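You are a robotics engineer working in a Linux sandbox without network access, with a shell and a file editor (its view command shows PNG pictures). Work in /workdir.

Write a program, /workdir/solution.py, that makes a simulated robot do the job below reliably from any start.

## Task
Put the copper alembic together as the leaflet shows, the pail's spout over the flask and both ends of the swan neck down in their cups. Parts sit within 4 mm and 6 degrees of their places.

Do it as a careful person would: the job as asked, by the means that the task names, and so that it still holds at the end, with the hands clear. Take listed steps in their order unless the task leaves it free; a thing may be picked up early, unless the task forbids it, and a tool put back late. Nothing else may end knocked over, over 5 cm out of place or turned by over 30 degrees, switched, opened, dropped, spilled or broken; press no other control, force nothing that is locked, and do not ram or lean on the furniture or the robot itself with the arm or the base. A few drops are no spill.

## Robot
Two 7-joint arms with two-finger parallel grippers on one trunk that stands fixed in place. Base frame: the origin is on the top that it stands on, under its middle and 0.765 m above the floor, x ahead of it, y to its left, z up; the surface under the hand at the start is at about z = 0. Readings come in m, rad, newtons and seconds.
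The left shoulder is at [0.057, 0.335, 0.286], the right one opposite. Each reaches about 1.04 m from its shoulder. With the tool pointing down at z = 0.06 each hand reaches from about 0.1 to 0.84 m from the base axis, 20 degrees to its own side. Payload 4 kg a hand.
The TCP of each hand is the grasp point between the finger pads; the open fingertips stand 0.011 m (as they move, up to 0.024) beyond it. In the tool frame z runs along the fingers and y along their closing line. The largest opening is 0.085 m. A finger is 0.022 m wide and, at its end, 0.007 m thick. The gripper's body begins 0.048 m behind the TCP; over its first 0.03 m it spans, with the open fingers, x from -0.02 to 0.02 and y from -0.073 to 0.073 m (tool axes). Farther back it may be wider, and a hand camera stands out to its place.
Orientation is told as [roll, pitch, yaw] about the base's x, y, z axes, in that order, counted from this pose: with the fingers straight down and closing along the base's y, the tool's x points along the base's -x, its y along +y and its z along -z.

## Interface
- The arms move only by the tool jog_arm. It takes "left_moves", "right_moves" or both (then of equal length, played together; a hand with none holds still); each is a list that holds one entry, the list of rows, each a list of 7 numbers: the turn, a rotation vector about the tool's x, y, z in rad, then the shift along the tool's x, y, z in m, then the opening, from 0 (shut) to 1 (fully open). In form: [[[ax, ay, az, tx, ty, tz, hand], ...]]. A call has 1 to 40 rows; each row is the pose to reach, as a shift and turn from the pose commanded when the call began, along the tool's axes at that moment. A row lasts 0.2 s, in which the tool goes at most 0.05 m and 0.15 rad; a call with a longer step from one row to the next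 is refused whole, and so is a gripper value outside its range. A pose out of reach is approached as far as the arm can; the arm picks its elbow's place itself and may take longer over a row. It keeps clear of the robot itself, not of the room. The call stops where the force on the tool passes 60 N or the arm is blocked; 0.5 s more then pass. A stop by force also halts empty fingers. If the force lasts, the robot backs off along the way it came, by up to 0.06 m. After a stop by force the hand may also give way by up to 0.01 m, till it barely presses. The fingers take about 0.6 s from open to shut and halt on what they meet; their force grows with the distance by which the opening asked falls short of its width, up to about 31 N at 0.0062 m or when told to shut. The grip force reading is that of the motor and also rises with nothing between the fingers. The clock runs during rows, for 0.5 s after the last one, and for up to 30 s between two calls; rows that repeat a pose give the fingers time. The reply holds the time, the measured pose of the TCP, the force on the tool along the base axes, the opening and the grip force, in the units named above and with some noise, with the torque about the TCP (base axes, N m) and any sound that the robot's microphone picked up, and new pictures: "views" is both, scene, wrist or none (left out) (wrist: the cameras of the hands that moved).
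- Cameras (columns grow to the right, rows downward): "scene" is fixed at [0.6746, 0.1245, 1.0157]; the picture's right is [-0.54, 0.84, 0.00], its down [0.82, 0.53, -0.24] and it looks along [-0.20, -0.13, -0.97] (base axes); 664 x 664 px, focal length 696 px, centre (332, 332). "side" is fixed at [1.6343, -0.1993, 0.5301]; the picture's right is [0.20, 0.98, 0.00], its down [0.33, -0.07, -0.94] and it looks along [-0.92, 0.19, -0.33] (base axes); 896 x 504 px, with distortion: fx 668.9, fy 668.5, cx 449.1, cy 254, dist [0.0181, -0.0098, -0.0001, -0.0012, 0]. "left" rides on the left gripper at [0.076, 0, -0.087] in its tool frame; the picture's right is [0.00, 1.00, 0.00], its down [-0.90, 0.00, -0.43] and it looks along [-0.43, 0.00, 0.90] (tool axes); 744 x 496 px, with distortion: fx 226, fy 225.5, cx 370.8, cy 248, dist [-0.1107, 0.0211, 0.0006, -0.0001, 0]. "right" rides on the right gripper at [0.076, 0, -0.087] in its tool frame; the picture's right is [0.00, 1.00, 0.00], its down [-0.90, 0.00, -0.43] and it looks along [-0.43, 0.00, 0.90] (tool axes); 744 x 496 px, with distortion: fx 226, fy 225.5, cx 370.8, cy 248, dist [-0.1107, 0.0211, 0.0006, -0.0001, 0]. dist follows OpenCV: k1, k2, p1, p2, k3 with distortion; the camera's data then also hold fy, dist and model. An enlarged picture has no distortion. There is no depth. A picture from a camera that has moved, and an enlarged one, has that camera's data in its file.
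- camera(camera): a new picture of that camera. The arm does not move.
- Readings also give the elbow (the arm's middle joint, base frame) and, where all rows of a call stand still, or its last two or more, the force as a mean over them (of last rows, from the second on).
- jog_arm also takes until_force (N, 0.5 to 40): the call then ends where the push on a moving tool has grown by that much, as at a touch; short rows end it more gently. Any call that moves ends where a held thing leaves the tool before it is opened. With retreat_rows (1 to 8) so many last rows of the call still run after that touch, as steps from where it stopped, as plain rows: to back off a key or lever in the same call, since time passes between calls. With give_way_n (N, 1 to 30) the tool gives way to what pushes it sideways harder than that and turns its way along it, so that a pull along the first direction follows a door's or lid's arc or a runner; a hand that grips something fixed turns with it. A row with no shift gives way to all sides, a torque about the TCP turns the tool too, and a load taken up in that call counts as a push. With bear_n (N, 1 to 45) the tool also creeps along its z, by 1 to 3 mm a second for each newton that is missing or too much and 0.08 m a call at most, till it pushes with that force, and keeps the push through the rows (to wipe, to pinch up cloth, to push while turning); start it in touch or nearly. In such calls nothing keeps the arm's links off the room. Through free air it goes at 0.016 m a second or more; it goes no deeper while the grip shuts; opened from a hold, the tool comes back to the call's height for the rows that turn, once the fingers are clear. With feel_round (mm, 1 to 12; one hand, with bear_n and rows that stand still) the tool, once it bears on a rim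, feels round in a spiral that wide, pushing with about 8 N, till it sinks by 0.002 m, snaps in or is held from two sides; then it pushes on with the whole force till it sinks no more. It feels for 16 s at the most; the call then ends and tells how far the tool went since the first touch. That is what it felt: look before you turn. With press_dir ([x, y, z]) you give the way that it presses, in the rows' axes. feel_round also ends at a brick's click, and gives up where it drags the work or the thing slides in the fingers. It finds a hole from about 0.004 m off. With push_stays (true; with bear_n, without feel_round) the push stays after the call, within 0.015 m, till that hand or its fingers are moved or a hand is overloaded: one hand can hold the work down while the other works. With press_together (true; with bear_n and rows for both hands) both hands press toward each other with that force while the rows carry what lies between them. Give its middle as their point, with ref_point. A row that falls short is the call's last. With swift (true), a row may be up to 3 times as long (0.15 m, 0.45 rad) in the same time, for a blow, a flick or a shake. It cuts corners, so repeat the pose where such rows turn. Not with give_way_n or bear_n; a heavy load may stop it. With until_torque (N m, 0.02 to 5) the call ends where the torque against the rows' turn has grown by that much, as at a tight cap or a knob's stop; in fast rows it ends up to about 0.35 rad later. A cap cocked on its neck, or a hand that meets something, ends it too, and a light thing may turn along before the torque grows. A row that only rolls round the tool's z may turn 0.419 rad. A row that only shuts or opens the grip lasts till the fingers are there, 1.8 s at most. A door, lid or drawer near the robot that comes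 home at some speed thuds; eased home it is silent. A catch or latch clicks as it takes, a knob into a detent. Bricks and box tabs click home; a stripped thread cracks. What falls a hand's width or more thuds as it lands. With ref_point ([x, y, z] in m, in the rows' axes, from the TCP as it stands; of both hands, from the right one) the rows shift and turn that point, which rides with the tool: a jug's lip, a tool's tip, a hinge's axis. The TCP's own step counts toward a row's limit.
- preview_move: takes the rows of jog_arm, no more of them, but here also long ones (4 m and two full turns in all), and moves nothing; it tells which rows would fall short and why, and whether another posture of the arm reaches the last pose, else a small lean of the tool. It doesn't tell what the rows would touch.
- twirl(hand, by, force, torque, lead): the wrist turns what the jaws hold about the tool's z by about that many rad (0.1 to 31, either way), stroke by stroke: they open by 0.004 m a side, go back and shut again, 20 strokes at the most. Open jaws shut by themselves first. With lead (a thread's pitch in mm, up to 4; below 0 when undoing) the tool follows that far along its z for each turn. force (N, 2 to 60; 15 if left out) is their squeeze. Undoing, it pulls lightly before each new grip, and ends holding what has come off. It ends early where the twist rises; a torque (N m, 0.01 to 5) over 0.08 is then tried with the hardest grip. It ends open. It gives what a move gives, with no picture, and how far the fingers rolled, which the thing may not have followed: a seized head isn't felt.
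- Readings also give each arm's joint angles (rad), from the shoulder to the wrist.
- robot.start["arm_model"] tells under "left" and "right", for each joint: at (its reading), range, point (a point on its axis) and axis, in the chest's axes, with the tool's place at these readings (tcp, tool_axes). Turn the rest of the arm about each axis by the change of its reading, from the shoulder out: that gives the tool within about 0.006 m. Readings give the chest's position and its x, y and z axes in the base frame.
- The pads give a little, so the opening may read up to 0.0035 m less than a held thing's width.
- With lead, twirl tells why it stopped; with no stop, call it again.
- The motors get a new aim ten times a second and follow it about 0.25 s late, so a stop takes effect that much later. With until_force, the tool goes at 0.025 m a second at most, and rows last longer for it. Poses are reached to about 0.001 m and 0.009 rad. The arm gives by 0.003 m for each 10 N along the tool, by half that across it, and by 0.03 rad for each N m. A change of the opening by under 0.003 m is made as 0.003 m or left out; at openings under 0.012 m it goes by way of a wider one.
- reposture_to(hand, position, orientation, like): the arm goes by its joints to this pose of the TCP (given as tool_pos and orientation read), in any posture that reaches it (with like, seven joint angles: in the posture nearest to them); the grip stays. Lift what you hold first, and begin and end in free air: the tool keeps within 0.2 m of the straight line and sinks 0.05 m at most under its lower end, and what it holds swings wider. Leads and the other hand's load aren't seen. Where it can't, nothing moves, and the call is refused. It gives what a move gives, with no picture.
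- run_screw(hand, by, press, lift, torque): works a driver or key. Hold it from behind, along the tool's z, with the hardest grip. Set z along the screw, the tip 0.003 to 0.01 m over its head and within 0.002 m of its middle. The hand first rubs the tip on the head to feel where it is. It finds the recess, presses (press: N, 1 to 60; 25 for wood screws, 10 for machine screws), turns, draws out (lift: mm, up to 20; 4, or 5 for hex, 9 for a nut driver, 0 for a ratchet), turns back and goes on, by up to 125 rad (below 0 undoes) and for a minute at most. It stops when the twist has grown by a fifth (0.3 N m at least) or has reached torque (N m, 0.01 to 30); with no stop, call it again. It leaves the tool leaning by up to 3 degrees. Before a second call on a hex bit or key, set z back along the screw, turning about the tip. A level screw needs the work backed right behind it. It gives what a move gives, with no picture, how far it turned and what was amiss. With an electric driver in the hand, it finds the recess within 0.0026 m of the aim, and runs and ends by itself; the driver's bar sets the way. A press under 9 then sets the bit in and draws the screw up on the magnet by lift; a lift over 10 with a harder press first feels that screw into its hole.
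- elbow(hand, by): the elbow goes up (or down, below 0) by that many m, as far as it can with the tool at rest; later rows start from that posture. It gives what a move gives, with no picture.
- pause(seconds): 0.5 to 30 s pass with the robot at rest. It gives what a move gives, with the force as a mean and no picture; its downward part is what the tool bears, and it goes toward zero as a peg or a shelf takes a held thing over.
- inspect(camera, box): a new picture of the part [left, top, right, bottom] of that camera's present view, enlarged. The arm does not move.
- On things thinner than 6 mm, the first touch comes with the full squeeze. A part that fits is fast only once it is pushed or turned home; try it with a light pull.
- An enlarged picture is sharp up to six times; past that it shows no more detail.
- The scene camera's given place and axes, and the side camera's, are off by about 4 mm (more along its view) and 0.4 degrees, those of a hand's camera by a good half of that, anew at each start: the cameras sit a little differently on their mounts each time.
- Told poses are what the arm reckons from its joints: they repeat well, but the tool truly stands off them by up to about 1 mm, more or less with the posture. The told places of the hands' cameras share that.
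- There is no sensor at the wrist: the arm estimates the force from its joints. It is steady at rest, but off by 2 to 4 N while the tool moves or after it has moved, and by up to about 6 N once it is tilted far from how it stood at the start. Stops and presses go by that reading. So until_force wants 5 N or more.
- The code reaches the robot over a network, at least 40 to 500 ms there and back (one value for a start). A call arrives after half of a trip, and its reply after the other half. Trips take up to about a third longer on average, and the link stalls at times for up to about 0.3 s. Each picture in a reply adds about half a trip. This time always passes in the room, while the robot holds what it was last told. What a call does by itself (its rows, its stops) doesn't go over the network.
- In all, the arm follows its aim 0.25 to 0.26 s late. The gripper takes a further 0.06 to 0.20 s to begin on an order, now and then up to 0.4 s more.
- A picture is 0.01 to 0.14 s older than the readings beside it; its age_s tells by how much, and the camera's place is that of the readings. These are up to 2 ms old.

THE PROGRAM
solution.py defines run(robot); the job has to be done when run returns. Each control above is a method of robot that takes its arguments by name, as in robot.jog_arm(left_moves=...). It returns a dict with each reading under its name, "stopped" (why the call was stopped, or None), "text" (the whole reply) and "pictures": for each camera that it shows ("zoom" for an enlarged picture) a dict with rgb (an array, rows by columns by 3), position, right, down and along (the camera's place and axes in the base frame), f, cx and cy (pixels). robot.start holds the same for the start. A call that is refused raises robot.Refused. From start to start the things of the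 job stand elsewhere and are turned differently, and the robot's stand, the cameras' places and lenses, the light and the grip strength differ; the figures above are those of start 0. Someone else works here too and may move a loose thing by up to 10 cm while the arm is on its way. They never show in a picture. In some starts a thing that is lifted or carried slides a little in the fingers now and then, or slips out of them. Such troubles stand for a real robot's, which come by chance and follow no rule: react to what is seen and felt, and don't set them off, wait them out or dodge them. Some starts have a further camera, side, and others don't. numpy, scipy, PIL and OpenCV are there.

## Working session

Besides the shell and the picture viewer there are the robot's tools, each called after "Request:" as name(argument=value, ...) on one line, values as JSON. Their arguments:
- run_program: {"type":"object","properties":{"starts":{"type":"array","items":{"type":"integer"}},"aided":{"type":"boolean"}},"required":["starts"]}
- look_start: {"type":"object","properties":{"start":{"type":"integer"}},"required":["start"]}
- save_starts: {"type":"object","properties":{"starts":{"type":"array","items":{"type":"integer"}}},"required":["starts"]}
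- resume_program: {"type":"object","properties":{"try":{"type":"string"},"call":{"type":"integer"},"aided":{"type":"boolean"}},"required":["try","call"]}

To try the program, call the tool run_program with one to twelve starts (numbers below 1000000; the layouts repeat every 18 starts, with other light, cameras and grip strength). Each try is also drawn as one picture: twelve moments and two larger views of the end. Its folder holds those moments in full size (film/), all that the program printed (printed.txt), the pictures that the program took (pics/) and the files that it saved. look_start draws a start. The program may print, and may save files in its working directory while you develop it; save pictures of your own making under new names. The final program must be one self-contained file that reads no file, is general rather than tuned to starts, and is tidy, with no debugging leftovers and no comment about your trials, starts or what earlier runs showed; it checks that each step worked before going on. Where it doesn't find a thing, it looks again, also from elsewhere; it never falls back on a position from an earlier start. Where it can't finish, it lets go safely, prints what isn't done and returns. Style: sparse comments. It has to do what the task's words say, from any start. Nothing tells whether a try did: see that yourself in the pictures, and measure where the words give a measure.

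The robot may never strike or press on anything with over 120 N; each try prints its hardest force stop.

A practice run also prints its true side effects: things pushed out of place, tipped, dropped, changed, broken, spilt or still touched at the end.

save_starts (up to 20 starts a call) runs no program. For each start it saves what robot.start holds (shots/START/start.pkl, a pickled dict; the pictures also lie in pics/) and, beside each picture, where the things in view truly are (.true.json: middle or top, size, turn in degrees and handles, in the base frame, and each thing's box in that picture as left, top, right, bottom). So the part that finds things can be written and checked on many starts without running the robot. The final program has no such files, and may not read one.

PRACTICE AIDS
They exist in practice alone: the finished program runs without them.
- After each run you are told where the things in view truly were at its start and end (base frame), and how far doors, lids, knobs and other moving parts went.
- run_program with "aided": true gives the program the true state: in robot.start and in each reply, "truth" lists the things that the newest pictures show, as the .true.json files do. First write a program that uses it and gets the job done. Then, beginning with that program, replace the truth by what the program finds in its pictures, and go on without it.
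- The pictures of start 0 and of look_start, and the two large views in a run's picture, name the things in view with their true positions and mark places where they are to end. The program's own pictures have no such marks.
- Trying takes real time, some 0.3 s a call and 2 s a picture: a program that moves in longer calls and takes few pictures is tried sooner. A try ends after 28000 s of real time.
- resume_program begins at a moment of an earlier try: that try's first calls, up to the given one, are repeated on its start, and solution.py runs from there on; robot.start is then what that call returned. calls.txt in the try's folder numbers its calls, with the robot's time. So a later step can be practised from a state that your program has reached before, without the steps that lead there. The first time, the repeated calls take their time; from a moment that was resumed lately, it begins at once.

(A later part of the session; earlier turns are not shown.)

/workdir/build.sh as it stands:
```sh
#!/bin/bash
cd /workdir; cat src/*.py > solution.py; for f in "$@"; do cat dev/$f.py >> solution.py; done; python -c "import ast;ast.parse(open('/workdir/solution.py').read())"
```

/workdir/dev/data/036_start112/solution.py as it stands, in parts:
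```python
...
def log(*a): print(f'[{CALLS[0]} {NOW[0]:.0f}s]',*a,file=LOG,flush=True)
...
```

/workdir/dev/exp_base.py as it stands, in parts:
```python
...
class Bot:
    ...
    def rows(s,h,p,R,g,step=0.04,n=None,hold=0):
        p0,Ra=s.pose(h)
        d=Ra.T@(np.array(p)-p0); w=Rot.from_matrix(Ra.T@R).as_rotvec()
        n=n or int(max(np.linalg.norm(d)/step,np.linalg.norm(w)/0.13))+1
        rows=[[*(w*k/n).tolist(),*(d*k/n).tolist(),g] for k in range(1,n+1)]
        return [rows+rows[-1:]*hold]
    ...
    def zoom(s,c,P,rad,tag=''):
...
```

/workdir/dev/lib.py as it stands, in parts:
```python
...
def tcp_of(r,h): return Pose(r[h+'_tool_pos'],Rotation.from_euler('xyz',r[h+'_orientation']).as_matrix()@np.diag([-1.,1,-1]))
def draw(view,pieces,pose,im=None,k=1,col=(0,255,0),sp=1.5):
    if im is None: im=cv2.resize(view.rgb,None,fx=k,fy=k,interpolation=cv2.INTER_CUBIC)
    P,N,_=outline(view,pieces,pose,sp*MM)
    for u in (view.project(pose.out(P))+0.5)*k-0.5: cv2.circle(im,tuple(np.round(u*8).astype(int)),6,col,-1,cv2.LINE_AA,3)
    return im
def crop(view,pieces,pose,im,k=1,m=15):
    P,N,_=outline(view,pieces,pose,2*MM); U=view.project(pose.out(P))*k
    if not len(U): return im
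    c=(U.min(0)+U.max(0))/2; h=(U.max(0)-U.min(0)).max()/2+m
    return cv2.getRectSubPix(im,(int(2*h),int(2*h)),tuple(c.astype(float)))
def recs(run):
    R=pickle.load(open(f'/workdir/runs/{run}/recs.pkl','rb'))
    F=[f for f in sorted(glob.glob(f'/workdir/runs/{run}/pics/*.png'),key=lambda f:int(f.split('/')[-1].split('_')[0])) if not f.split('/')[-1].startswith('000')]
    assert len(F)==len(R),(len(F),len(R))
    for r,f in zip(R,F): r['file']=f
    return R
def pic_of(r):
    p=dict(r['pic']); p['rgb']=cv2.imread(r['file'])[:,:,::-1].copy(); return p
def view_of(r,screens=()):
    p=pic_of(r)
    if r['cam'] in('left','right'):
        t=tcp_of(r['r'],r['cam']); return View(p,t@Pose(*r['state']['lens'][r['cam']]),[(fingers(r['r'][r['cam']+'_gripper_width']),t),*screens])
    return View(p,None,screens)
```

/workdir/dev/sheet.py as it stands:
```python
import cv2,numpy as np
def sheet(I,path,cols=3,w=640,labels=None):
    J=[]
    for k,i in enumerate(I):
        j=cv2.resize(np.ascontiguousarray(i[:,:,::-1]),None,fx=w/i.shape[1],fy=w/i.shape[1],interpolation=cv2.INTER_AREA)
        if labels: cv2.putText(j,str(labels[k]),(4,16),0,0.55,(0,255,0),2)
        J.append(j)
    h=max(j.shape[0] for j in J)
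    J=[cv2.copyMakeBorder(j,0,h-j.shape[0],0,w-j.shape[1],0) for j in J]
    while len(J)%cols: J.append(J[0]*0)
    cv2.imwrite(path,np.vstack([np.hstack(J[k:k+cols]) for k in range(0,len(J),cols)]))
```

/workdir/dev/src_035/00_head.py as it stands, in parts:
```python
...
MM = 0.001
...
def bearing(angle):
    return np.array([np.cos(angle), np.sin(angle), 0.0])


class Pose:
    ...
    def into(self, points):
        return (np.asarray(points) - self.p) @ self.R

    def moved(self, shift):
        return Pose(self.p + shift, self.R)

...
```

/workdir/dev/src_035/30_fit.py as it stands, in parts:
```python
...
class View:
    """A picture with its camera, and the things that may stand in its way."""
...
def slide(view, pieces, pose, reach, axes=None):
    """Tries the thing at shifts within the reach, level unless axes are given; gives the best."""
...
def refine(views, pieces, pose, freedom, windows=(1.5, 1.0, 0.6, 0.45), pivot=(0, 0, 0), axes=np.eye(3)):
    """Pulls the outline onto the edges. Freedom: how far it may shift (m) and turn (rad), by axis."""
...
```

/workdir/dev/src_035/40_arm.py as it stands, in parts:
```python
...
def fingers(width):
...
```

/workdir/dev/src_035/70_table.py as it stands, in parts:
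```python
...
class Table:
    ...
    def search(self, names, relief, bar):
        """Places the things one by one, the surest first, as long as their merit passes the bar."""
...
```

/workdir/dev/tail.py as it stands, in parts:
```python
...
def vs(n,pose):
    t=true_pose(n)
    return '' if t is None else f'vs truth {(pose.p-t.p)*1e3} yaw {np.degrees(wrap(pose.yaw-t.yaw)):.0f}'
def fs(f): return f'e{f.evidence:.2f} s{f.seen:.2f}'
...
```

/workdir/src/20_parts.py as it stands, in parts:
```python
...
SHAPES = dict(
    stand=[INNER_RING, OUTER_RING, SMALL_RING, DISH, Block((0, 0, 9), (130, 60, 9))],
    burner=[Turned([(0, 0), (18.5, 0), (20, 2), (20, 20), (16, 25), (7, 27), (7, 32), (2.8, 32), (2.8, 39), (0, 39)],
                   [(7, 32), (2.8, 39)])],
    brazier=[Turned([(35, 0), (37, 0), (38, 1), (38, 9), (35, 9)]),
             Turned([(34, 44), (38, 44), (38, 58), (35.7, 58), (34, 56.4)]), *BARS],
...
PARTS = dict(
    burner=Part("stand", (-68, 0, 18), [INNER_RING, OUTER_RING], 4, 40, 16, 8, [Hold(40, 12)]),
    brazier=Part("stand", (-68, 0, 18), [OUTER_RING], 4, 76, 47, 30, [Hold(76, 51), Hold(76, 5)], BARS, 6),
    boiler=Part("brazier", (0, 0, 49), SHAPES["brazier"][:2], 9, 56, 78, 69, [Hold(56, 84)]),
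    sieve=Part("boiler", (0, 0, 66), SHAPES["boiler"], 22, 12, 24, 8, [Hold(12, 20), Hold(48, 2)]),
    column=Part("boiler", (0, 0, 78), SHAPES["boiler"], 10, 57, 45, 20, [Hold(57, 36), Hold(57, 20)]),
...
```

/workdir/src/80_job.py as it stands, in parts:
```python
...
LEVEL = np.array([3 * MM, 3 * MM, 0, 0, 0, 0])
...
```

```bash
cd /workdir && ./build.sh && for d in runs/036_*; do cp -al $d dev/data/; echo "== $d"; grep -h "TWIST\|TROUBLE\|EXC\|see examine \(coil\|pail\)\|sits coil\|PLAN coil\|END" $d/log.txt | sed 's/shift \[[^]]*\]//; s/vs truth//' | cut -c1-130; done
```

```text
== runs/036_start112
[257 519s]   see examine pail : pail e1.30 s1.00   [-0.8  0.7 -0. ] yaw 0
[263 530s] TWIST pail 8
[277 552s]   see examine pail : pail e1.61 s1.00   [ 0.2  0.2 -0. ] yaw 1
[277 552s] TROUBLE in put : the pail does not sit right
[285 566s]   see examine pail : pail e1.64 s1.00   [ 0.5  0.2 -0. ] yaw 1
[326 677s]   see examine pail : pail e1.62 s1.00   [ 1.1 -0.6  0.8] yaw -0
[345 704s]   see examine pail : pail e1.13 s1.00   [1.4 0.1 0. ] yaw 1
[350 716s]   see examine coil : coil e1.27 s1.00   [-0.5  0.5  0. ] yaw -3
[352 719s]   see examine coil : coil e1.20 s1.00   [-0.2  0.6  0. ] yaw -2
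[352 719s] PLAN coil left [378. 332. 122.] w20 head 60->-102 tilt 0->0 cost cpu 0.2
[358 731s] TWIST coil 14
[373 763s]   sits coil True e0.97 s0.67 off [-0.6 -0.1 -1. ] lean 0.3  [-0.3  1.2  0. ] yaw 14 [0.094, 0.199]
[376 769s]   see examine coil : coil e1.14 s1.00   [-0.4  0.9  1. ] yaw -5
[378 771s]   see examine coil : coil e1.16 s0.97   [-1.1  1.   1. ] yaw -1
[378 771s] TROUBLE in put : the coil does not sit right
[382 778s]   sits coil True e1.02 s0.65 off [-1.  -0.4 -1.6] lean 0.4  [-0.7  0.9 -0.6] yaw -1 [0.094, 0.199]
[386 785s]   see examine coil : coil e1.24 s1.00   [-0.2  0.6  1. ] yaw -8
[388 787s]   see examine coil : coil e1.25 s0.95   [-1.6  1.3  1. ] yaw -1
[424 878s] TROUBLE in mount : the coil is not where it was
[430 911s]   sits coil True e1.03 s0.63 off [-0.2 -2.  -0.4] lean 0.3  [ 0.1 -0.8  0.6] yaw -1 [0.094, 0.199]
[433 916s]   see examine coil : coil e1.22 s1.00   [ 0.3 -0.6  1. ] yaw -6
[435 919s]   see examine coil : coil e1.28 s1.00   [ 0.5 -0.4  1. ] yaw -0
[472 1010s] TROUBLE in mount : the coil is not where it was
[478 1041s]   sits coil True e1.07 s0.64 off [-1.3 -0.5 -1.1] lean 0.2  [-1.   0.7 -0.1] yaw -1 [0.094, 0.199]
[482 1048s]   see examine coil : coil e1.24 s1.00   [-0.3  0.7  1. ] yaw -9
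[484 1050s]   see examine coil : coil e1.21 s0.98   [-0.6  1.1  1. ] yaw -1
[525 1151s] TROUBLE in mount : the coil is not where it was
[531 1181s]   sits coil True e1.03 s0.63 off [-0.4 -1.9 -0.3] lean 0.2  [-0.1 -0.6  0.7] yaw -1 [0.094, 0.199]
[534 1186s]   see examine coil : coil e1.19 s1.00   [ 0.2 -0.7  1. ] yaw -8
[536 1189s]   see examine coil : coil e1.29 s1.00   [ 0.4 -0.6  1. ] yaw -0
[578 1292s] TROUBLE in mount : the coil is not where it was
[582 1319s] END real 1554 {'helmet', 'sieve', 'flask', 'brazier', 'column', 'pail', 'boiler', 'burner'} {'jog_arm': 892, 'repostur
== runs/036_start116
[232 454s]   see examine pail : pail e1.65 s1.00   [ 0.5 -0.8 -0. ] yaw 1
[238 464s] TWIST pail -9
[251 485s]   see examine pail : pail e1.49 s1.00   [-1. -1. -0.] yaw 1
[251 485s] TROUBLE in put : the pail does not sit right
[259 498s]   see examine pail : pail e1.55 s1.00   [-1.  -1.2  0. ] yaw 1
[313 632s]   see examine pail : pail e1.65 s1.00   [-0.1 -0.5  0.7] yaw -0
[332 658s]   see examine pail : pail e1.33 s1.00   [0.2 0.5 0. ] yaw 0
[337 670s]   see examine coil : coil e1.09 s1.00   [ 0.8 -1.1  0. ] yaw 2
[340 673s]   see examine coil : coil e1.07 s1.00   [ 0.6 -0.6  0. ] yaw 2
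[340 673s] PLAN coil left [467. 215. 122.] w20 head -30->-38 tilt -0->0 cost cpu 0.2
[346 683s] TWIST coil 7
[357 704s]   sits coil True e0.98 s0.67 off [ 0.7  0.3 -1.9] lean 0.3  [-1.2 -1.4 -0.9] yaw 8 [0.094, 0.199]
[359 706s]   see examine coil : coil e1.13 s1.00   [-0.9 -1.1  1. ] yaw -4
[361 708s]   see examine coil : coil e1.15 s0.99   [-0.8 -0.8  1. ] yaw -0
[361 708s] TROUBLE in put : the coil does not sit right
[364 713s]   sits coil True e0.98 s0.69 off [ 1.3  0.2 -1.6] lean 0.2  [-0.6 -1.5 -0.6] yaw -0 [0.094, 0.199]
[368 719s]   see examine coil : coil e1.12 s1.00   [-0.6 -1.1  1. ] yaw 0
[370 721s]   see examine coil : coil e1.09 s1.00   [-0.9 -1.2  1. ] yaw -0
[419 838s] TROUBLE in mount : the coil is not where it was
[421 855s]   sits coil True e0.98 s0.68 off [ 2.2  1.1 -1.4] lean 0.1  [ 0.3 -0.6 -0.4] yaw -0 [0.094, 0.199]
[424 860s]   see examine coil : coil e1.06 s1.00   [ 0.1 -0.5  1. ] yaw -7
[426 862s]   see examine coil : coil e1.19 s0.99   [-0.1 -0.2  1. ] yaw -1
[466 957s] TROUBLE in mount : the coil is not where it was
[472 987s]   sits coil True e1.02 s0.69 off [ 1.5  0.7 -1.6] lean 0.0  [-0.4 -1.1 -0.6] yaw -0 [0.094, 0.199]
[476 993s]   see examine coil : coil e1.09 s1.00   [-0.6 -1.3  1. ] yaw -7
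[478 995s]   see examine coil : coil e1.08 s0.99   [-0.9 -0.9  1. ] yaw 0
[527 1113s] TROUBLE in mount : the coil is not where it was
[529 1129s]   sits coil True e0.98 s0.69 off [ 2.3  0.9 -0.8] lean 0.3  [ 0.4 -0.8  0.2] yaw -0 [0.094, 0.199]
[532 1134s]   see examine coil : coil e1.11 s1.00   [-0.1 -0.2  1. ] yaw -10
[534 1136s]   see examine coil : coil e1.21 s0.99   [ 0.3 -0.   1. ] yaw -1
[576 1233s] TROUBLE in mount : the coil is not where it was
[580 1258s] END real 1479 {'sieve', 'column', 'burner', 'brazier', 'helmet', 'pail', 'flask', 'boiler'} {'jog_arm': 850, 'repostur
== runs/036_start117
[218 507s]   see examine pail : pail e1.66 s1.00   [ 0.3  0.1 -0. ] yaw 0
[225 523s] TWIST pail 0
[239 550s]   see examine pail : pail e1.67 s1.00   [ 1.1  0.  -0. ] yaw -0
[241 555s]   see examine coil : coil e1.25 s1.00   [ 0.7 -0.3 -0. ] yaw 2
[243 558s]   see examine coil : coil e1.12 s1.00   [ 1.3 -0.5  0. ] yaw 0
[243 558s] PLAN coil left [364. 163. 122.] w20 head -30->-29 tilt -0->-0 cost cpu 0.2
[249 570s] TWIST coil -20
[260 594s]   sits coil True e1.03 s0.67 off [ 0.5 -0.3 -1.5] lean 0.3  [ 1.4  0.2 -0.5] yaw -20 [0.094, 0.199]
[262 597s]   see examine coil : coil e1.17 s1.00   [ 1.1 -0.1  1. ] yaw -5
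[264 600s]   see examine coil : coil e1.15 s0.99   [ 0.6 -0.5  1. ] yaw -0
[264 600s] TROUBLE in put : the coil does not sit right
[266 604s]   sits coil True e1.01 s0.66 off [-0.7 -0.5 -0.9] lean 0.1  [0.2 0.  0.1] yaw -0 [0.094, 0.199]
[268 608s]   see examine coil : coil e1.17 s1.00   [ 1.1 -0.   1. ] yaw 2
[270 611s]   see examine coil : coil e1.20 s0.99   [ 0.8 -0.1  1. ] yaw -0
[304 708s] TROUBLE in mount : the coil is not where it was
[306 724s]   sits coil True e1.06 s0.65 off [-0.6 -1.5 -1.4] lean 0.3  [ 0.4 -1.  -0.4] yaw -1 [0.094, 0.199]
[308 728s]   see examine coil : coil e1.17 s1.00   [0.2 0.2 1. ] yaw 1
[310 731s]   see examine coil : coil e1.15 s0.97   [-0.3  0.   1. ] yaw -1
[344 822s] TROUBLE in mount : the coil is not where it was
[351 856s]   sits coil True e1.04 s0.66 off [-0.6 -0.8 -1.6] lean 0.1  [ 0.4 -0.3 -0.6] yaw -0 [0.094, 0.199]
[353 860s]   see examine coil : coil e1.24 s1.00   [ 1.1 -0.2  1. ] yaw -5
[356 864s]   see examine coil : coil e1.14 s0.99   [ 0.5 -0.4  1. ] yaw -0
[397 975s] TROUBLE in mount : the coil is not where it was
[399 993s]   sits coil True e1.05 s0.64 off [-0.9 -1.3 -1.4] lean 0.3  [ 0.  -0.8 -0.4] yaw -1 [0.094, 0.199]
[401 997s]   see examine coil : coil e1.15 s1.00   [0.2 0.5 1. ] yaw 1
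[403 1000s]   see examine coil : coil e1.17 s0.97   [-0.2  0.5  1. ] yaw -0
[442 1102s] TROUBLE in mount : the coil is not where it was
[447 1130s] END real 1314 {'flask', 'boiler', 'brazier', 'sieve', 'column', 'burner', 'helmet', 'pail'} {'jog_arm': 800, 'repostur
== runs/036_start118
[237 466s]   see examine pail : pail e1.67 s1.00   [-0.5 -0.1 -0. ] yaw 0
[243 477s] TWIST pail 0
[258 501s]   see examine pail : pail e1.65 s1.00   [-0.2  0.2 -0. ] yaw -0
[261 508s]   see examine coil : coil e1.27 s1.00   [-0.4  0.9  0. ] yaw -3
[263 510s]   see examine coil : coil e1.16 s1.00   [-0.3  0.8  0. ] yaw 0
[263 510s] PLAN coil left [329. 287. 122.] w20 head 60->-97 tilt 0->0 cost cpu 0.2
[270 522s] TWIST coil 150
[282 547s]   sits coil True e0.90 s0.65 off [-0.9  0.4  0.2] lean 0.6  [-0.5  0.4  1.2] yaw 148 [0.094, 0.199]
[287 558s]   see examine coil : coil e1.17 s1.00   [0.3 0.5 1. ] yaw -7
[289 560s]   see examine coil : coil e1.24 s0.99   [0.6 1.  1. ] yaw 2
[289 560s] TROUBLE in put : the coil does not sit right
[293 567s]   sits coil True e1.01 s0.67 off [ 0.3  0.7 -1.5] lean 0.3  [ 0.8  0.8 -0.5] yaw 1 [0.094, 0.199]
[297 573s]   see examine coil : coil e1.18 s1.00   [0.2 0.2 1. ] yaw -5
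[299 575s]   see examine coil : coil e1.22 s0.99   [0.8 0.6 1. ] yaw 0
[337 662s] TROUBLE in mount : the coil is not where it was
[343 693s]   sits coil True e1.03 s0.67 off [-0.6 -0.1 -1.8] lean 0.3  [-0.2 -0.1 -0.8] yaw 0 [0.094, 0.199]
[346 698s]   see examine coil : coil e1.17 s1.00   [ 0.4 -0.1  1. ] yaw 0
[348 700s]   see examine coil : coil e1.22 s0.99   [0.4 0.2 1. ] yaw 0
[384 782s] TROUBLE in mount : the coil is not where it was
[390 810s]   sits coil True e0.97 s0.66 off [ 0.4  1.  -1.4] lean 0.3  [ 0.8  1.  -0.4] yaw 0 [0.094, 0.199]
[394 816s]   see examine coil : coil e1.16 s1.00   [0.2 0.3 1. ] yaw -7
[396 819s]   see examine coil : coil e1.23 s0.99   [0.6 0.8 1. ] yaw 0
[436 914s] TROUBLE in mount : the coil is not where it was
[442 945s]   sits coil True e1.04 s0.67 off [-0.6 -0.2 -1.5] lean 0.3  [-0.2 -0.2 -0.5] yaw 0 [0.094, 0.199]
[445 950s]   see examine coil : coil e1.18 s1.00   [ 0.1 -0.   1. ] yaw 1
[447 952s]   see examine coil : coil e1.18 s1.00   [ 0.1 -0.2  1. ] yaw 1
[488 1051s] TROUBLE in mount : the coil is not where it was
[492 1076s] END real 1251 {'brazier', 'burner', 'flask', 'pail', 'helmet', 'boiler', 'column', 'sieve'} {'jog_arm': 749, 'repostur
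== runs/036_start119
[99 230s] TROUBLE in believe : the stand is not where it was
[350 799s]   see examine pail : pail e1.62 s1.00   [-0.3 -0.2 -0. ] yaw 0
[357 813s] TWIST pail 8
[370 836s]   see examine pail : pail e1.66 s1.00   [ 0.9  0.5 -0. ] yaw 0
[370 836s] TROUBLE in put : the pail does not sit right
[374 844s]   see examine pail : pail e1.61 s1.00   [ 0.7  0.5 -0. ] yaw 0
[405 936s]   see examine pail : pail e1.52 s1.00   [ 0.1  0.6 -0.7] yaw -0
[425 966s]   see examine pail : pail e1.64 s1.00   [ 0.6  0.3 -0. ] yaw 0
[427 970s]   see examine coil : coil e1.30 s1.00   [0.  0.8 0. ] yaw -1
[429 974s]   see examine coil : coil e1.08 s1.00   [0.3 0.5 0. ] yaw -1
[429 974s] PLAN coil left [369. 275. 122.] w20 head -45->4 tilt 0->0 cost cpu 0.2
[435 985s] TWIST coil 14
[446 1008s]   sits coil True e1.02 s0.67 off [-0.3 -0.1 -2. ] lean 0.2  [-0.  -0.1 -1. ] yaw 7 [0.094, 0.199]
[448 1011s]   see examine coil : coil e1.13 s1.00   [0.7 0.2 1. ] yaw -6
[450 1013s]   see examine coil : coil e1.08 s0.98   [0.3 0.6 1. ] yaw 2
[450 1013s] TROUBLE in put : the coil does not sit right
[454 1020s]   sits coil True e1.02 s0.68 off [-0.1 -0.  -1. ] lean 0.3  [ 0.1 -0.   0. ] yaw 1 [0.094, 0.199]
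[456 1024s]   see examine coil : coil e1.14 s1.00   [0.8 0.2 1. ] yaw -6
[458 1027s]   see examine coil : coil e1.12 s0.97   [-0.2  0.8  1. ] yaw 2
[484 1095s] TROUBLE in mount : the coil is not where it was
[491 1127s]   sits coil True e0.96 s0.68 off [ 0.2 -0.6 -0.9] lean 0.2  [ 0.4 -0.6  0.1] yaw 1 [0.094, 0.199]
[493 1130s]   see examine coil : coil e1.14 s1.00   [0.5 0.2 1. ] yaw -6
[495 1133s]   see examine coil : coil e1.16 s0.98   [-0.1  0.   1. ] yaw 2
[523 1204s] TROUBLE in mount : the coil is not where it was
[530 1236s]   sits coil True e0.96 s0.69 off [ 0.2 -0.1 -1.1] lean 0.3  [ 0.5 -0.1 -0.1] yaw -0 [0.094, 0.199]
[532 1240s]   see examine coil : coil e1.12 s1.00   [0.7 0.4 1. ] yaw -6
[534 1242s]   see examine coil : coil e1.14 s0.99   [0.2 0.  1. ] yaw -1
[584 1364s] TROUBLE in mount : the coil is not where it was
[591 1396s]   sits coil True e0.97 s0.68 off [-0.2 -0.2 -0.5] lean 0.2  [ 0.  -0.2  0.5] yaw -1 [0.094, 0.199]
[593 1400s]   see examine coil : coil e1.16 s1.00   [0.7 0.4 1. ] yaw -7
[595 1403s]   see examine coil : coil e1.06 s0.98   [0.4 0.5 1. ] yaw 1
[625 1475s] TROUBLE in mount : the coil is not where it was
[627 1497s] END real 1763 {'burner', 'brazier', 'pail', 'flask', 'column', 'helmet', 'sieve', 'boiler'} {'jog_arm': 1076, 'repostu
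== runs/036_start120
[239 472s]   see examine pail : pail e1.66 s1.00   [ 0.3  0.4 -0. ] yaw 0
[245 482s] TWIST pail -9
[260 506s]   see examine pail : pail e1.68 s1.00   [0.7 0.4 0. ] yaw 0
[260 506s] TROUBLE in put : the pail does not sit right
[264 513s]   see examine pail : pail e1.64 s1.00   [0.7 0.2 0. ] yaw 0
[354 778s]   see examine pail : pail e1.63 s1.00   [0.3 0.5 0.6] yaw 0
[374 805s]   see examine pail : pail e1.55 s1.00   [ 0.2 -0.3  0. ] yaw -0
[376 809s]   see examine coil : coil e1.13 s1.00   [-0.1  0.3  0. ] yaw 2
[378 811s]   see examine coil : coil e1.14 s1.00   [-0.4 -0.1  0. ] yaw 1
[378 811s] PLAN coil left [458. 333. 122.] w20 head 75->-102 tilt -0->-0 cost cpu 0.2
[386 826s] TWIST coil -8
[387 829s] TROUBLE in put : the left arm did not arrive (stopped in row 15 (left hand): the held thing left the tool; the commande
[397 845s]   see examine pail : pail e1.64 s1.00   [ 0.2 -0.3  0. ] yaw -0
[447 994s] PLAN coil none cpu 14.2
[517 1217s]   see examine coil : coil e1.17 s1.00   [0.8 0.2 0.8] yaw -1
[519 1220s]   see examine coil : coil e1.16 s1.00   [ 1.1 -0.1  0.8] yaw 0
[519 1220s] PLAN coil left [486. 361. 122.] w20 head 75->-109 tilt -0->-0 cost cpu 0.2
[539 1260s]   sits coil True e0.99 s0.66 off [ 1.2 -0.2 -1.4] lean 0.3  [ 0.  -0.4 -0.4] yaw 1 [0.094, 0.199]
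[542 1266s]   see examine coil : coil e1.16 s1.00   [ 0.7 -0.3  1. ] yaw -6
[544 1268s]   see examine coil : coil e1.19 s1.00   [ 0.3 -0.3  1. ] yaw -0
[567 1306s] END real 1698 {'column', 'pail', 'coil', 'brazier', 'flask', 'sieve', 'neck', 'burner', 'helmet', 'boiler'} {'jog_arm'
```

```bash
cd /workdir; grep -h "STUDY" runs/036_start11[267]/log.txt | cut -c1-170; sed -n 157,204p src/70_table.py; grep -n "def taken" -A10 src/50_room.py; grep -n "def room" -A22 src/70_table.py; grep -B6 -A1 "TROUBLE in believe" runs/036_start119/log.txt | cut -c1-200
```

```text
[90 210s] STUDY burner e1.41 at [ 903. -115.   28.] lean 0 guess off 1 | truth err [ 1. -0. -0.] tilt 0 cpu 8
[322 660s] STUDY pail e1.45 at [484.   7. 130.] lean 0 guess off 15 | truth err [ 1. -1.  0.] tilt 0 cpu 10
[424 878s] STUDY coil e0.00 at [485. -29.  59.] lean 91 guess off 25 | truth err [ -8. -23. -88.] tilt 0 cpu 19
[472 1010s] STUDY coil e0.33 at [475. -29.  50.] lean 97 guess off 29 | truth err [-18. -23. -97.] tilt 0 cpu 18
[525 1151s] STUDY coil e0.00 at [474. -20.  63.] lean 89 guess off 24 | truth err [-19. -14. -84.] tilt 0 cpu 16
[578 1292s] STUDY coil e0.00 at [469. -17.  31.] lean 87 guess off 27 | truth err [ -24.  -11. -116.] tilt 0 cpu 16
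[309 615s] STUDY pail e1.39 at [463.  -9. 130.] lean 0 guess off 15 | truth err [ 0. -1.  0.] tilt 0 cpu 11
[419 838s] STUDY coil e0.00 at [472.  29.  40.] lean 67 guess off 48 | truth err [  -4.   47. -107.] tilt 0 cpu 14
[466 957s] STUDY coil e0.26 at [483. -70.  49.] lean 77 guess off 52 | truth err [  7. -52. -98.] tilt 0 cpu 18
[527 1113s] STUDY coil e0.13 at [475.  31.  44.] lean 76 guess off 50 | truth err [  -1.   49. -103.] tilt 0 cpu 14
[576 1233s] STUDY coil e0.12 at [479.  34.  48.] lean 87 guess off 52 | truth err [  3.  52. -99.] tilt 0 cpu 14
[304 708s] STUDY coil e0.00 at [403.  46.  38.] lean 91 guess off 57 | truth err [  -5.   56. -109.] tilt 0 cpu 14
[344 822s] STUDY coil e0.33 at [375.  -7.  60.] lean 98 guess off 32 | truth err [-33.   3. -87.] tilt 0 cpu 17
[397 975s] STUDY coil e0.34 at [382. -39.  37.] lean 82 guess off 39 | truth err [ -26.  -29. -110.] tilt 0 cpu 16
[442 1102s] STUDY coil e0.00 at [379.   8.  65.] lean 124 guess off 34 | truth err [-29.  18. -82.] tilt 0 cpu 15
            ways = [way.moved(7 * MM * UP) for way in stances("neck", turn([lean, 0, 0]), np.radians(range(0, 360, 3)))]
            for score, pose in relief.candidates(SHAPES["neck"], ways, 10):
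                leads.append(Lead("neck", pose, score, relief.views))
        leads = [lead for lead in leads if lead.views and room.taken(lead.points) < 0.35 and lead.merit > 0.85]
        return [lead.pose.out(middle_of("neck")) for lead in sorted(leads, key=lambda lead: -lead.merit)[:1]]

    def fit(self, name, spot, views):
        """The best fit of a part to close pictures of a place, however it stands or lies there."""
        part, room, pivot, body = PARTS[name], self.room(name, "rack"), middle_of(name), body_of(name)
        shell = np.vstack([piece.skin(5 * MM) for piece in body])
        wide, near = disc(40, 2.5, [0, 4, 8, 13, 18, 22]) * MM, disc(5.1, 1, range(-6, 7)) * MM
        swings = 0.08 * disc(1.5, 1, [-1, 0, 1] if name == "neck" else [0])

        def possible(pose, slack):
            points = pose.out(shell)
            lowest = points[points[:, 2].argmin()]
            return (np.linalg.norm((pose.out(pivot) - spot)[:2]) < 0.06 and room.sunk(points) < 0.25
                    and lowest[2] > self.ground(lowest) - slack and room.lift(points, 6 * MM) > 0
                    and likeness(views, name, pose) > 0.01)

        def ranked(pieces, poses, shifts, blur=0.6 * MM):
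            fits = [probe(views, pieces, pose, shifts, blur) for pose in poses]
            return [fit.pose for fit in sorted(fits, key=lambda fit: -fit.evidence)]

        def judged(pieces, start):
            pose = refine(views, pieces, start, FREE, (2, 1.5, 1, 0.6), pivot).pose
            singles = [refine([view], pieces, pose, [MM] * 3 + [0] * 3, (1.5, 1, 0.6)) for view in views]
            seen = np.array([single.seen for single in singles])
            evidence = seen @ [single.evidence for single in singles] / max(seen.sum(), 2)
            return Fit(pose, evidence * possible(pose, 5 * MM))

        def swung(pose, share):
            return ranked(body, (pose @ Pose(pivot, turn(share * swing)) @ Pose(-pivot) for swing in swings), near)

        def best(starts):
            return max((judged(body, start) for start in starts), key=lambda fit: fit.evidence).pose

        guesses = ranked(body, (stance.moved(spot * [1, 1, 0]) for stance in attitudes(name)), wide, 1.2 * MM)
        guesses = islice((swung(guess, 1)[0] for guess in guesses if possible(guess, 9 * MM)), 24)
        pose = best(ranked(body, guesses, near)[:10] + [self.things.get(name, Pose(spot * [1, 1, 0]))])
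        pose = best(swung(pose, 0.5)[:4] + [pose])
        if name == "coil":   # turning it looks much like shifting it
            pose = ranked(SHAPES[name], map(pose.spun, HEADINGS), near)[0]
        elif part.mark and name != "neck":
            pose = swivel(views, part.mark, SHAPES[name], pose, np.radians(np.arange(0, 360 / part.ways, 4)))
        return judged(SHAPES[name], pose)

    def search(self, names, relief, bar):
29:    def taken(self, points):
30-        """The share of a thing's ground that others stand on."""
31-        return np.mean(self.heights[(*self.cells(points), 0)] > points[:, 2].min() + 7 * MM)
32-
33-    def sunk(self, points):
34-        """The share of a thing that would lie inside others."""
35-        return np.mean(self.heights[(*self.cells(points), 0)] > points[:, 2] + 7 * MM)
36-
37-    def off_flowers(self, points):
38-        if self.flowers is None:
39-            return np.ones(len(points))
108:    def room(self, *without):
109-        things = self.ghosts() | self.things
110-        return Room({name: pose for name, pose in things.items() if name not in without}, self.flowers)
111-
112-    def screens(self, *without):
113-        return [(SHAPES[name], pose) for name, pose in self.things.items() if name not in without]
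114-
115-    def trays(self):
116-        return [pose for name, pose in self.things.items() if SHAPES[name] is TRAY]
117-
118-    def floor(self, point):
119-        return 8 * MM * any(np.all(np.abs(tray.into(point)[:2]) < [0.12, 0.15]) for tray in self.trays())
120-
121-    def ground(self, point):
122-        return max(self.floor(point), 18 * MM * np.all(np.abs(self.things["stand"].into(point)[:2]) < [0.127, 0.057]))
123-
124-    def cover(self, name):
125-        """The topmost of the parts that have been placed over this one's seat, or None."""
126-        for other in list(PARTS)[:list(PARTS).index(name):-1]:
127-            if other in self.placed:
128-                points = self.things[other].out(skin(other, 8 * MM)) - self.seat(name).p
129-                if np.hypot(*points.T[:2]).min() < 0.012:
130-                    return self.cover(other) or other
[90 212s]   straighten left [0.13, 1.33, -0.37, 0.37, -0.2, 1.0, 0.98] -> [0.19, 1.31, -0.02, 0.38, -0.57, 1.03, 1.06]
[91 212s]   see take brazier : brazier e0.96 s1.00 shift [ 0.3  0.4 -0. ] vs truth [-0.1  1.2 -0. ] yaw -119
[93 217s]   guarded True err [-0.6  0.2 -0.2] F [0.7 0.8 1.1] lag [ 0.1  0.2 -0.7]
[94 217s]   see take brazier : brazier e0.92 s1.00 shift [ 0.   0.2 -0. ] vs truth [-0.   1.4 -0. ] yaw -120
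[99 230s]   hand e1.10 s1.00 shift [-0.3 -0.   0.9] turn [-0.2 -0.2 -0. ] w 75.9 
[99 230s]   see put brazier : stand e0.64 s0.85 shift [0.6 0.2 0. ] vs truth [ 1.   1.3 -0. ] yaw 0
[99 230s] TROUBLE in believe : the stand is not where it was
[104 246s]   guarded True err [-0.3 -0.4  0.5] F [0.3 0.4 1.8] lag [ 0.1  0.3 -0.3]
```

```bash
cd /workdir && python - <<'E'
import re,glob,numpy as np
from collections import defaultdict
D=defaultdict(list); bad=[]
for f in sorted(glob.glob('runs/0[23]*/log.txt')):
    if int(f[5:8])<27: continue
    for l in open(f):
        m=re.search(r'see (\w+) (\w+) : (\w+) e(-?[\d.]+) s([\d.]+) shift \[([^\]]*)\] vs truth \[([^\]]*)\]',l)
        if m:
            sh=np.linalg.norm(np.array(m[6].split(),float)); er=np.linalg.norm(np.array(m[7].split(),float)[:2]); e=float(m[4])
            if er<3: D[m[1],m[2],m[3]].append(e)
            if e<0.72: bad.append((round(e,2),round(sh,1),round(er,1),m[1],m[2],m[3],f[5:-8]))
        m=re.search(r'sits (\w+) (\w+) e(-?[\d.]+)',l)
        if m and m[2]!='None': D['sits',m[1],m[2]].append(float(m[3]))
for k,v in sorted(D.items()):
    if min(v)<0.9: print(k,len(v),np.round(np.sort(v)[:4],2),'med %.2f'%np.median(v))
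for b in sorted(bad): print(*b)
E
```

```text
('examine', 'brazier', 'brazier') 36 [0.85 0.85 0.86 0.89] med 1.03
('put', 'boiler', 'brazier') 33 [0.78 0.89 0.93 0.94] med 1.05
('put', 'brazier', 'stand') 34 [0.64 0.69 0.87 0.92] med 1.29
('put', 'column', 'boiler') 32 [0.89 0.99 1.02 1.03] med 1.13
('put', 'flask', 'stand') 33 [0.8  0.81 0.82 0.88] med 1.38
('sits', 'brazier', 'True') 40 [0.85 0.89 0.9  0.91] med 1.04
('sits', 'coil', 'True') 92 [0.87 0.9  0.92 0.92] med 1.00
('take', 'boiler', 'boiler') 92 [0.85 0.88 0.91 0.97] med 1.32
('take', 'brazier', 'brazier') 76 [0.74 0.85 0.86 0.87] med 1.11
('take', 'coil', 'coil') 92 [0.84 0.86 0.93 0.94] med 1.15
('take', 'column', 'column') 78 [0.89 0.94 0.96 1.05] med 1.42
('take', 'flask', 'flask') 80 [0.89 1.17 1.2  1.21] med 1.40
('take', 'neck', 'neck') 62 [0.88 0.89 0.9  0.92] med 1.12
('take', 'pail', 'pail') 100 [0.83 0.9  0.9  0.92] med 1.40
0.25 15.0 36.7 take brazier brazier 033_start92
0.27 5.9 93.3 take helmet helmet 031_start80
0.37 15.1 16.0 take brazier brazier 032_start85
0.41 7.3 77.4 take helmet helmet 028_start69
0.56 4.6 10.8 take burner burner 029_start72
0.6 5.5 9.8 take burner burner 029_start72
0.64 0.6 1.6 put brazier stand 036_start119
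0.65 0.8 15.2 take burner burner 029_start72
0.65 1.6 64.0 take neck neck 031_start70
0.68 0.3 15.9 take burner burner 029_start72
0.69 0.5 1.6 put brazier stand 036_start119
0.7 6.6 162.7 take flask flask 032_start85
```

```bash
cd /workdir/dev && cat > c6.py <<'E'
from lib import *
import os
out=[];lab=[];rows=[]
for d in sorted(glob.glob('/workdir/runs/0*')):
    if not os.path.exists(d+'/recs.pkl') or not glob.glob(d+'/pics/*zoom.png'): continue
    try: R=recs(d.split('/')[-1])
    except AssertionError: continue
    for a,r in zip(R,R[1:]):
        if r['tag'] in('put brazier','put flask','put burner') and a['tag'].startswith('take'):
            n=r['tag'][4:]; st=r['state']; th={k:Pose(*v) for k,v in st['things'].items()}
            t=tcp_of(r['r'],r['cam']); v=view_of(r,[(SHAPES[n],t@Pose(*st['held'][1:]))]); P=PARTS[n].socket
            f=refine([v],P,slide(v,P,th['stand'],7*MM),LEVEL)
            wrong=[refine([v],P,slide(v,P,th['stand'].moved(0.03*bearing(a)),7*MM),LEVEL).evidence for a in (0,2,4)]
            rows.append((f.evidence,max(wrong),d[-11:]+' '+n,crop(v,P,f.pose,draw(v,P,f.pose,k=2,sp=3),k=2)))
rows.sort(key=lambda r:r[0])
print([(round(r[0],2),r[2]) for r in rows[:6]], np.sort([r[1] for r in rows])[-8:])
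sheet([r[3] for r in rows[:5]+rows[-1:]],'/workdir/view/a.png',3,440,['%.2f '%r[0]+r[2] for r in rows[:5]+rows[-1:]])
E
OMP_NUM_THREADS=1 python c6.py
```

```text
[(0.64, '36_start119 brazier'), (0.67, '36_start119 brazier'), (0.8, '032_start84 flask'), (0.81, '033_start94 flask'), (0.82, '033_start88 flask'), (0.87, '032_start83 brazier')] [0.37 0.37 0.37 0.37 0.38 0.38 0.39 0.41]
```

View /workdir/view/a.png

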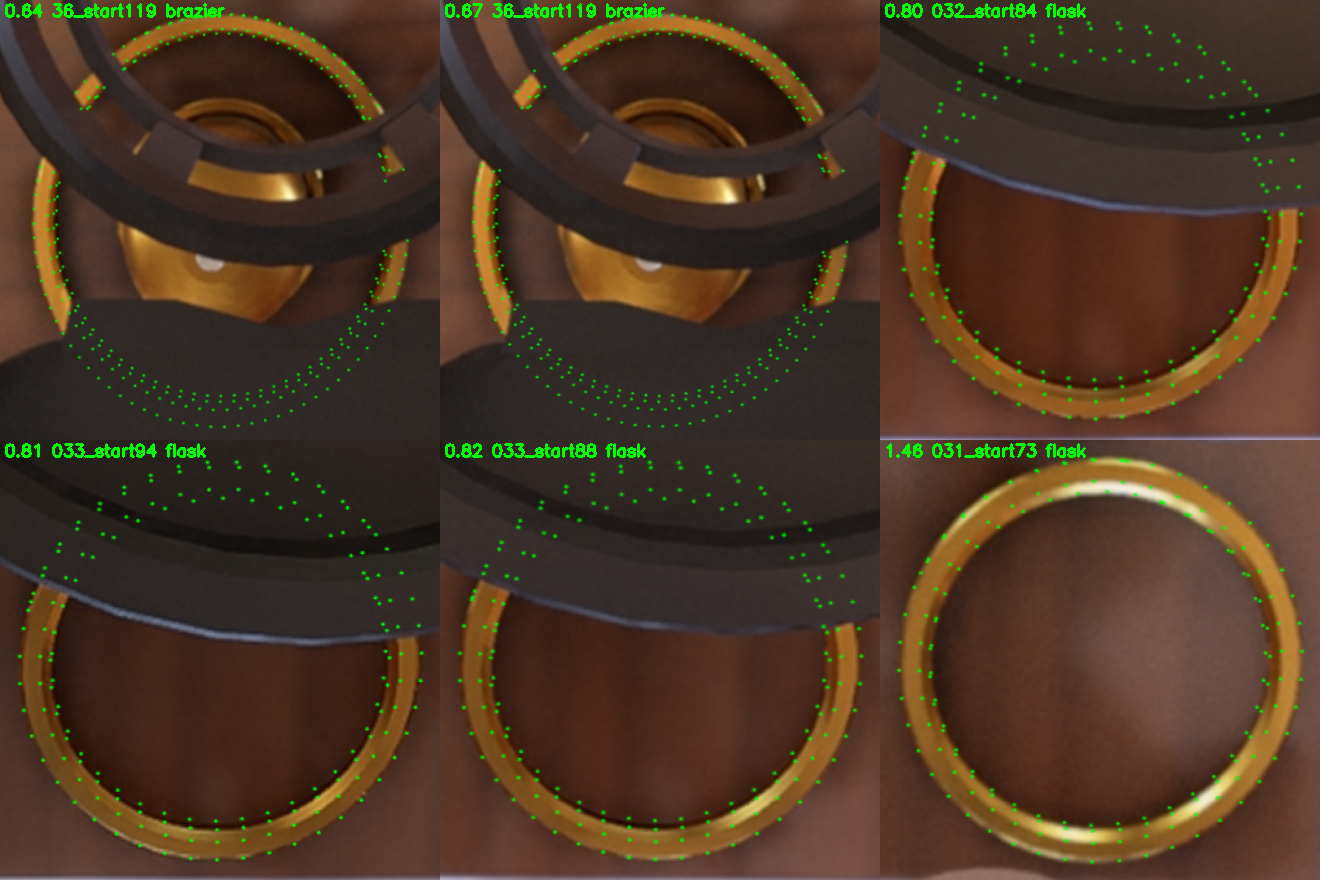

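```bash
cd /workdir && grep -n "def fingers" -B8 -A32 src/40_arm.py; grep -n "fingers(" src/*.py; grep -n "def hidden" -A14 src/10_shapes.py; sed -n 120,140p src/10_shapes.py
```

```text
19-    return turn(heading * UP) @ turn([0, -tilt, 0]) @ FINGERS_DOWN
20-
21-
22-def fingertip(width):
23-    """How far the fingertips stand beyond the TCP at this opening."""
24-    return np.sqrt(0.0575 ** 2 - (width / 2 - 0.0057) ** 2) - 0.0328
25-
26-
27:def fingers(width):
28-    def link(side, start, end, broad, thick):
29-        (y, z), (dy, dz) = np.add(start, end) / 2, np.subtract(end, start)
30-        return Block((0, side * y, z), (broad, thick, np.hypot(dy, dz) / 2), (-side * np.arctan2(dy, dz), 0, 0))
31-
32-    half, tip = width / 2 / MM, fingertip(width) / MM
33-    return [Block((0, 0, -87), (19, 37, 25))] + [link(side, *shape) for side in (1, -1) for shape in (
34-        ((half + 3.4, tip - 38), (half + 3.4, tip), 11, 3.4),
35-        ((half + 10, tip - 40), (half + 9, tip - 8), 7.5, 3),
36-        ((half + 2, tip - 45), (half + 26, tip - 51), 13.5, 6),
37-        ((13, -77), (half + 8, tip - 46), 19.5, 6),
38-        ((58 + 0.12 * half, -68 - 0.53 * half), (half + 25, tip - 46), 13.5, 6.5))]
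39-
40-
41-HAND_BODY = np.vstack([piece.skin(14 * MM) for piece in (
42-    Turned([(0, -200), (45, -200), (40, -150), (38, -100), (0, -100)]), Block((70, 0, -114), (33, 15, 21)),
43-    Block((-47, 0, -117), (13, 16, 22)), Block((55, 0, -185), (25, 45, 15)))])
44-
45-
46-@cache
47-def hand_points(width):
48-    pieces = fingers(width)
49-    return np.vstack([HAND_BODY] + [piece.skin(7 * MM if piece.half[1] < 4 * MM else 14 * MM) for piece in pieces])
50-
51-
52-def pad_edges(width):
53-    """The edges of the finger pads that the hand's own camera sees."""
54-    lines = np.array([[(11, 1.75, -36), (11, 1.75, -8)], [(11, 6.8, -36), (11, 6.8, -8)],
55-                      [(-11, 0.2, -36), (-11, 0.2, -8)], [(11, 2.3, -37.9), (11, 6.4, -37.9)],
56-                      [(-4, 0.25, 0), (4, 0.25, 0)], [(9, 1.7, -0.6), (9, 5.8, -0.6)]])
57-    lines = lines + np.array([0, width / 2, fingertip(width)]) / MM
58-    return [Tube(line * [1, side, 1], 0) for line in lines for side in (1, -1)]
59-
src/40_arm.py:27:def fingers(width):
src/40_arm.py:48:    pieces = fingers(width)
src/40_arm.py:201:        return View(picture, self.pose @ self.lens, [(fingers(self.width), self.pose)])
src/40_arm.py:212:        return View(picture, camera, [(fingers(self.width), self.pose), *screens])
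src/70_table.py:70:        hand = fingers(width + 2 * MM)
src/80_job.py:173:        hands, shifts = [(fingers(arm.width), arm.pose) for arm in self.arms], []
src/80_job.py:289:            view = View(arm.whole, tool @ arm.lens, [(fingers(arm.width), tool), (SHAPES[name], tool @ plan.held)])
137:def hidden(points, eye, things):
138-    """Which of the points the things, pairs of pieces and pose, hide from the eye."""
139-    result = np.zeros(len(points), bool)
140-    for pieces, pose in things:
141-        local, local_eye = pose.into(points), pose.into(eye)
142-        for piece in pieces:
143-            result[~result] = piece.hides(local[~result], local_eye)
144-    return result
145-
146-

    def hides(self, points, eye):
        start = self.pose.into(points)
        way = self.pose.into(eye) - start + 1e-12
        half = self.half - 0.4 * MM
        a, b = (-half - start) / way, (half - start) / way
        return np.maximum(np.minimum(a, b).max(1), 0) < np.minimum(np.maximum(a, b).min(1), 1)

    def contains(self, points):
        return (np.abs(self.pose.into(points)) < self.half).all(1)

    def skin(self, spacing):
        lines = [np.linspace(-h, h, int(2 * h / spacing) + 2) for h in self.half]
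        grid = np.stack(np.meshgrid(*lines), -1).reshape(-1, 3)
        return self.pose.out(grid[(np.abs(grid) > self.half - 1e-9).any(1)])


def hidden(points, eye, things):
    """Which of the points the things, pairs of pieces and pose, hide from the eye."""
    result = np.zeros(len(points), bool)
    for pieces, pose in things:
```

```bash
cd /workdir/dev && ls ../runs/036_start119/pics | wc -l; for d in data/03[3-6]_*; do r=../runs/$(basename $d); [ -n "$(ls $r/pics 2>/dev/null)" ] || { mkdir -p $r/pics; cp -al $d/pics/. $r/pics/; }; done; cat > c7.py <<'E'
from lib import *
out=[];lab=[]
for run in ('036_start119','036_start118'):
    R=recs(run)
    for a,r,b in zip(R,R[1:],R[2:]):
        if r['tag']=='put brazier' and a['tag'].startswith('take'):
            for q in (r,b):
                t=tcp_of(q['r'],q['cam']); v=view_of(q); st=q['state']; held=Pose(*st['held'][1:])
                print(run,'tilt %.0f'%np.degrees(np.arcsin(t.R[2,0])),'camera in part',(t@held).into(v.camera.p)*1e3,'ring in tool',t.into(Pose(*st['things']['stand']).out([-0.068,0,0.02]))*1e3)
                im=draw(View(pic_of(q),v.camera),fingers(q['r'][q['cam']+'_gripper_width']),t,k=1,col=(255,0,0),sp=0.6)
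                im=draw(v,SHAPES['brazier'],t@held,im=im,col=(0,255,255)); out.append(im); lab.append(run[-3:])
            break
sheet(out,'/workdir/view/a.png',2,700,lab)
E
OMP_NUM_THREADS=1 python c7.py
```

```text
344
036_start119 tilt 40 camera in part [  1.64   5.86 171.37] ring in tool [-116.08  -12.16   56.12]Traceback (most recent call last):
  File "/workdir/dev/c7.py", line 8, in <module>
    t=tcp_of(q['r'],q['cam']); v=view_of(q); st=q['state']; held=Pose(*st['held'][1:])
                                                                       ~~~~~~~~~~^^^^
TypeError: 'NoneType' object is not subscriptable
```

View /workdir/view/a.png

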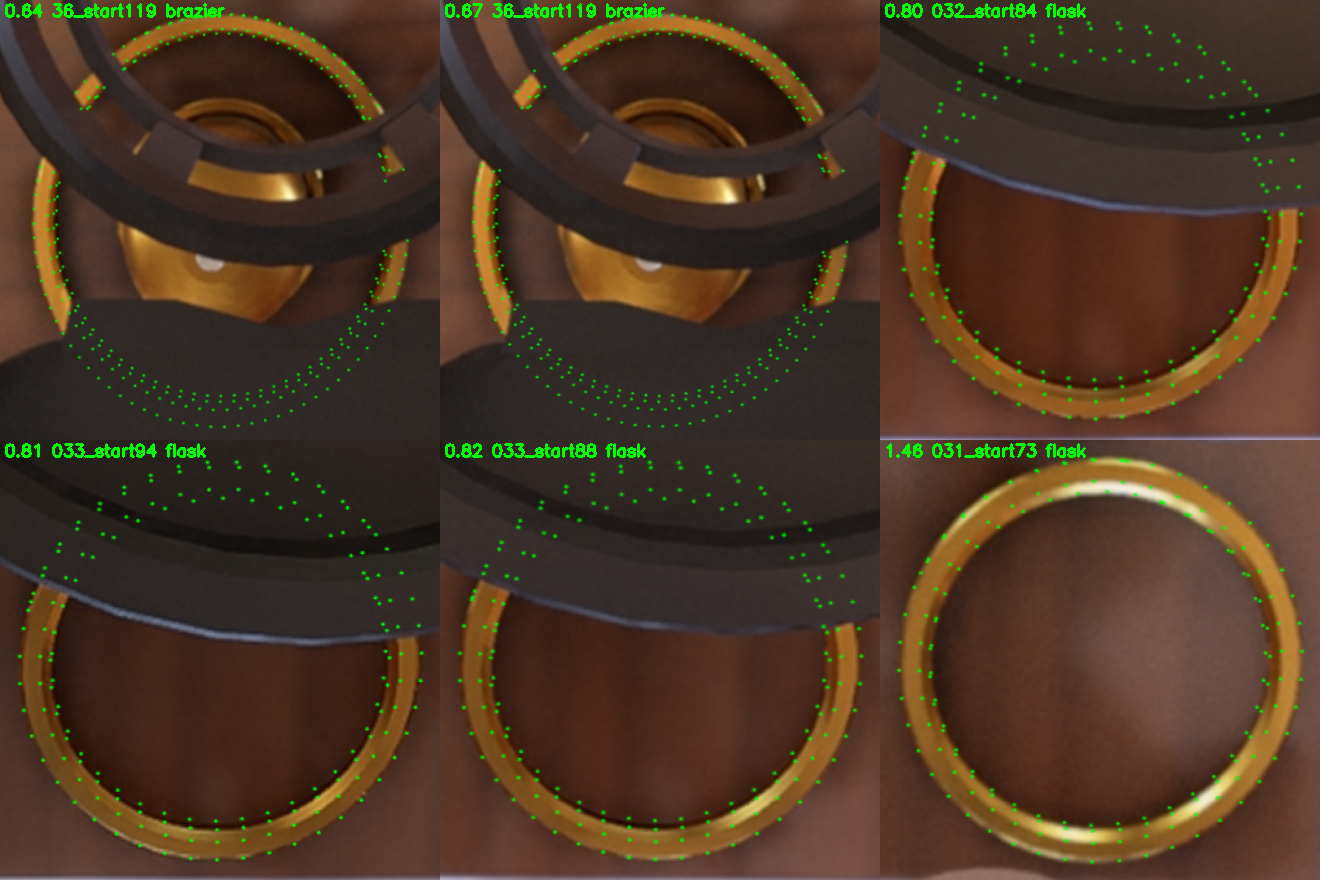

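```bash
cd /workdir/dev && sed -i 's/for q in (r,b):/for q in (r,):/; s/out.append(im); lab/im=draw(v,[DISH],Pose(*st["things"]["stand"]),im=im,col=(0,255,0)); out.append(im); lab/' c7.py && OMP_NUM_THREADS=1 python c7.py
```

```text
036_start119 tilt 40 camera in part [  1.64   5.86 171.37] ring in tool [-116.08  -12.16   56.12]
036_start118 tilt 20 camera in part [ 38.47  -1.5  158.41] ring in tool [ 43.47  25.07 143.5 ]
```

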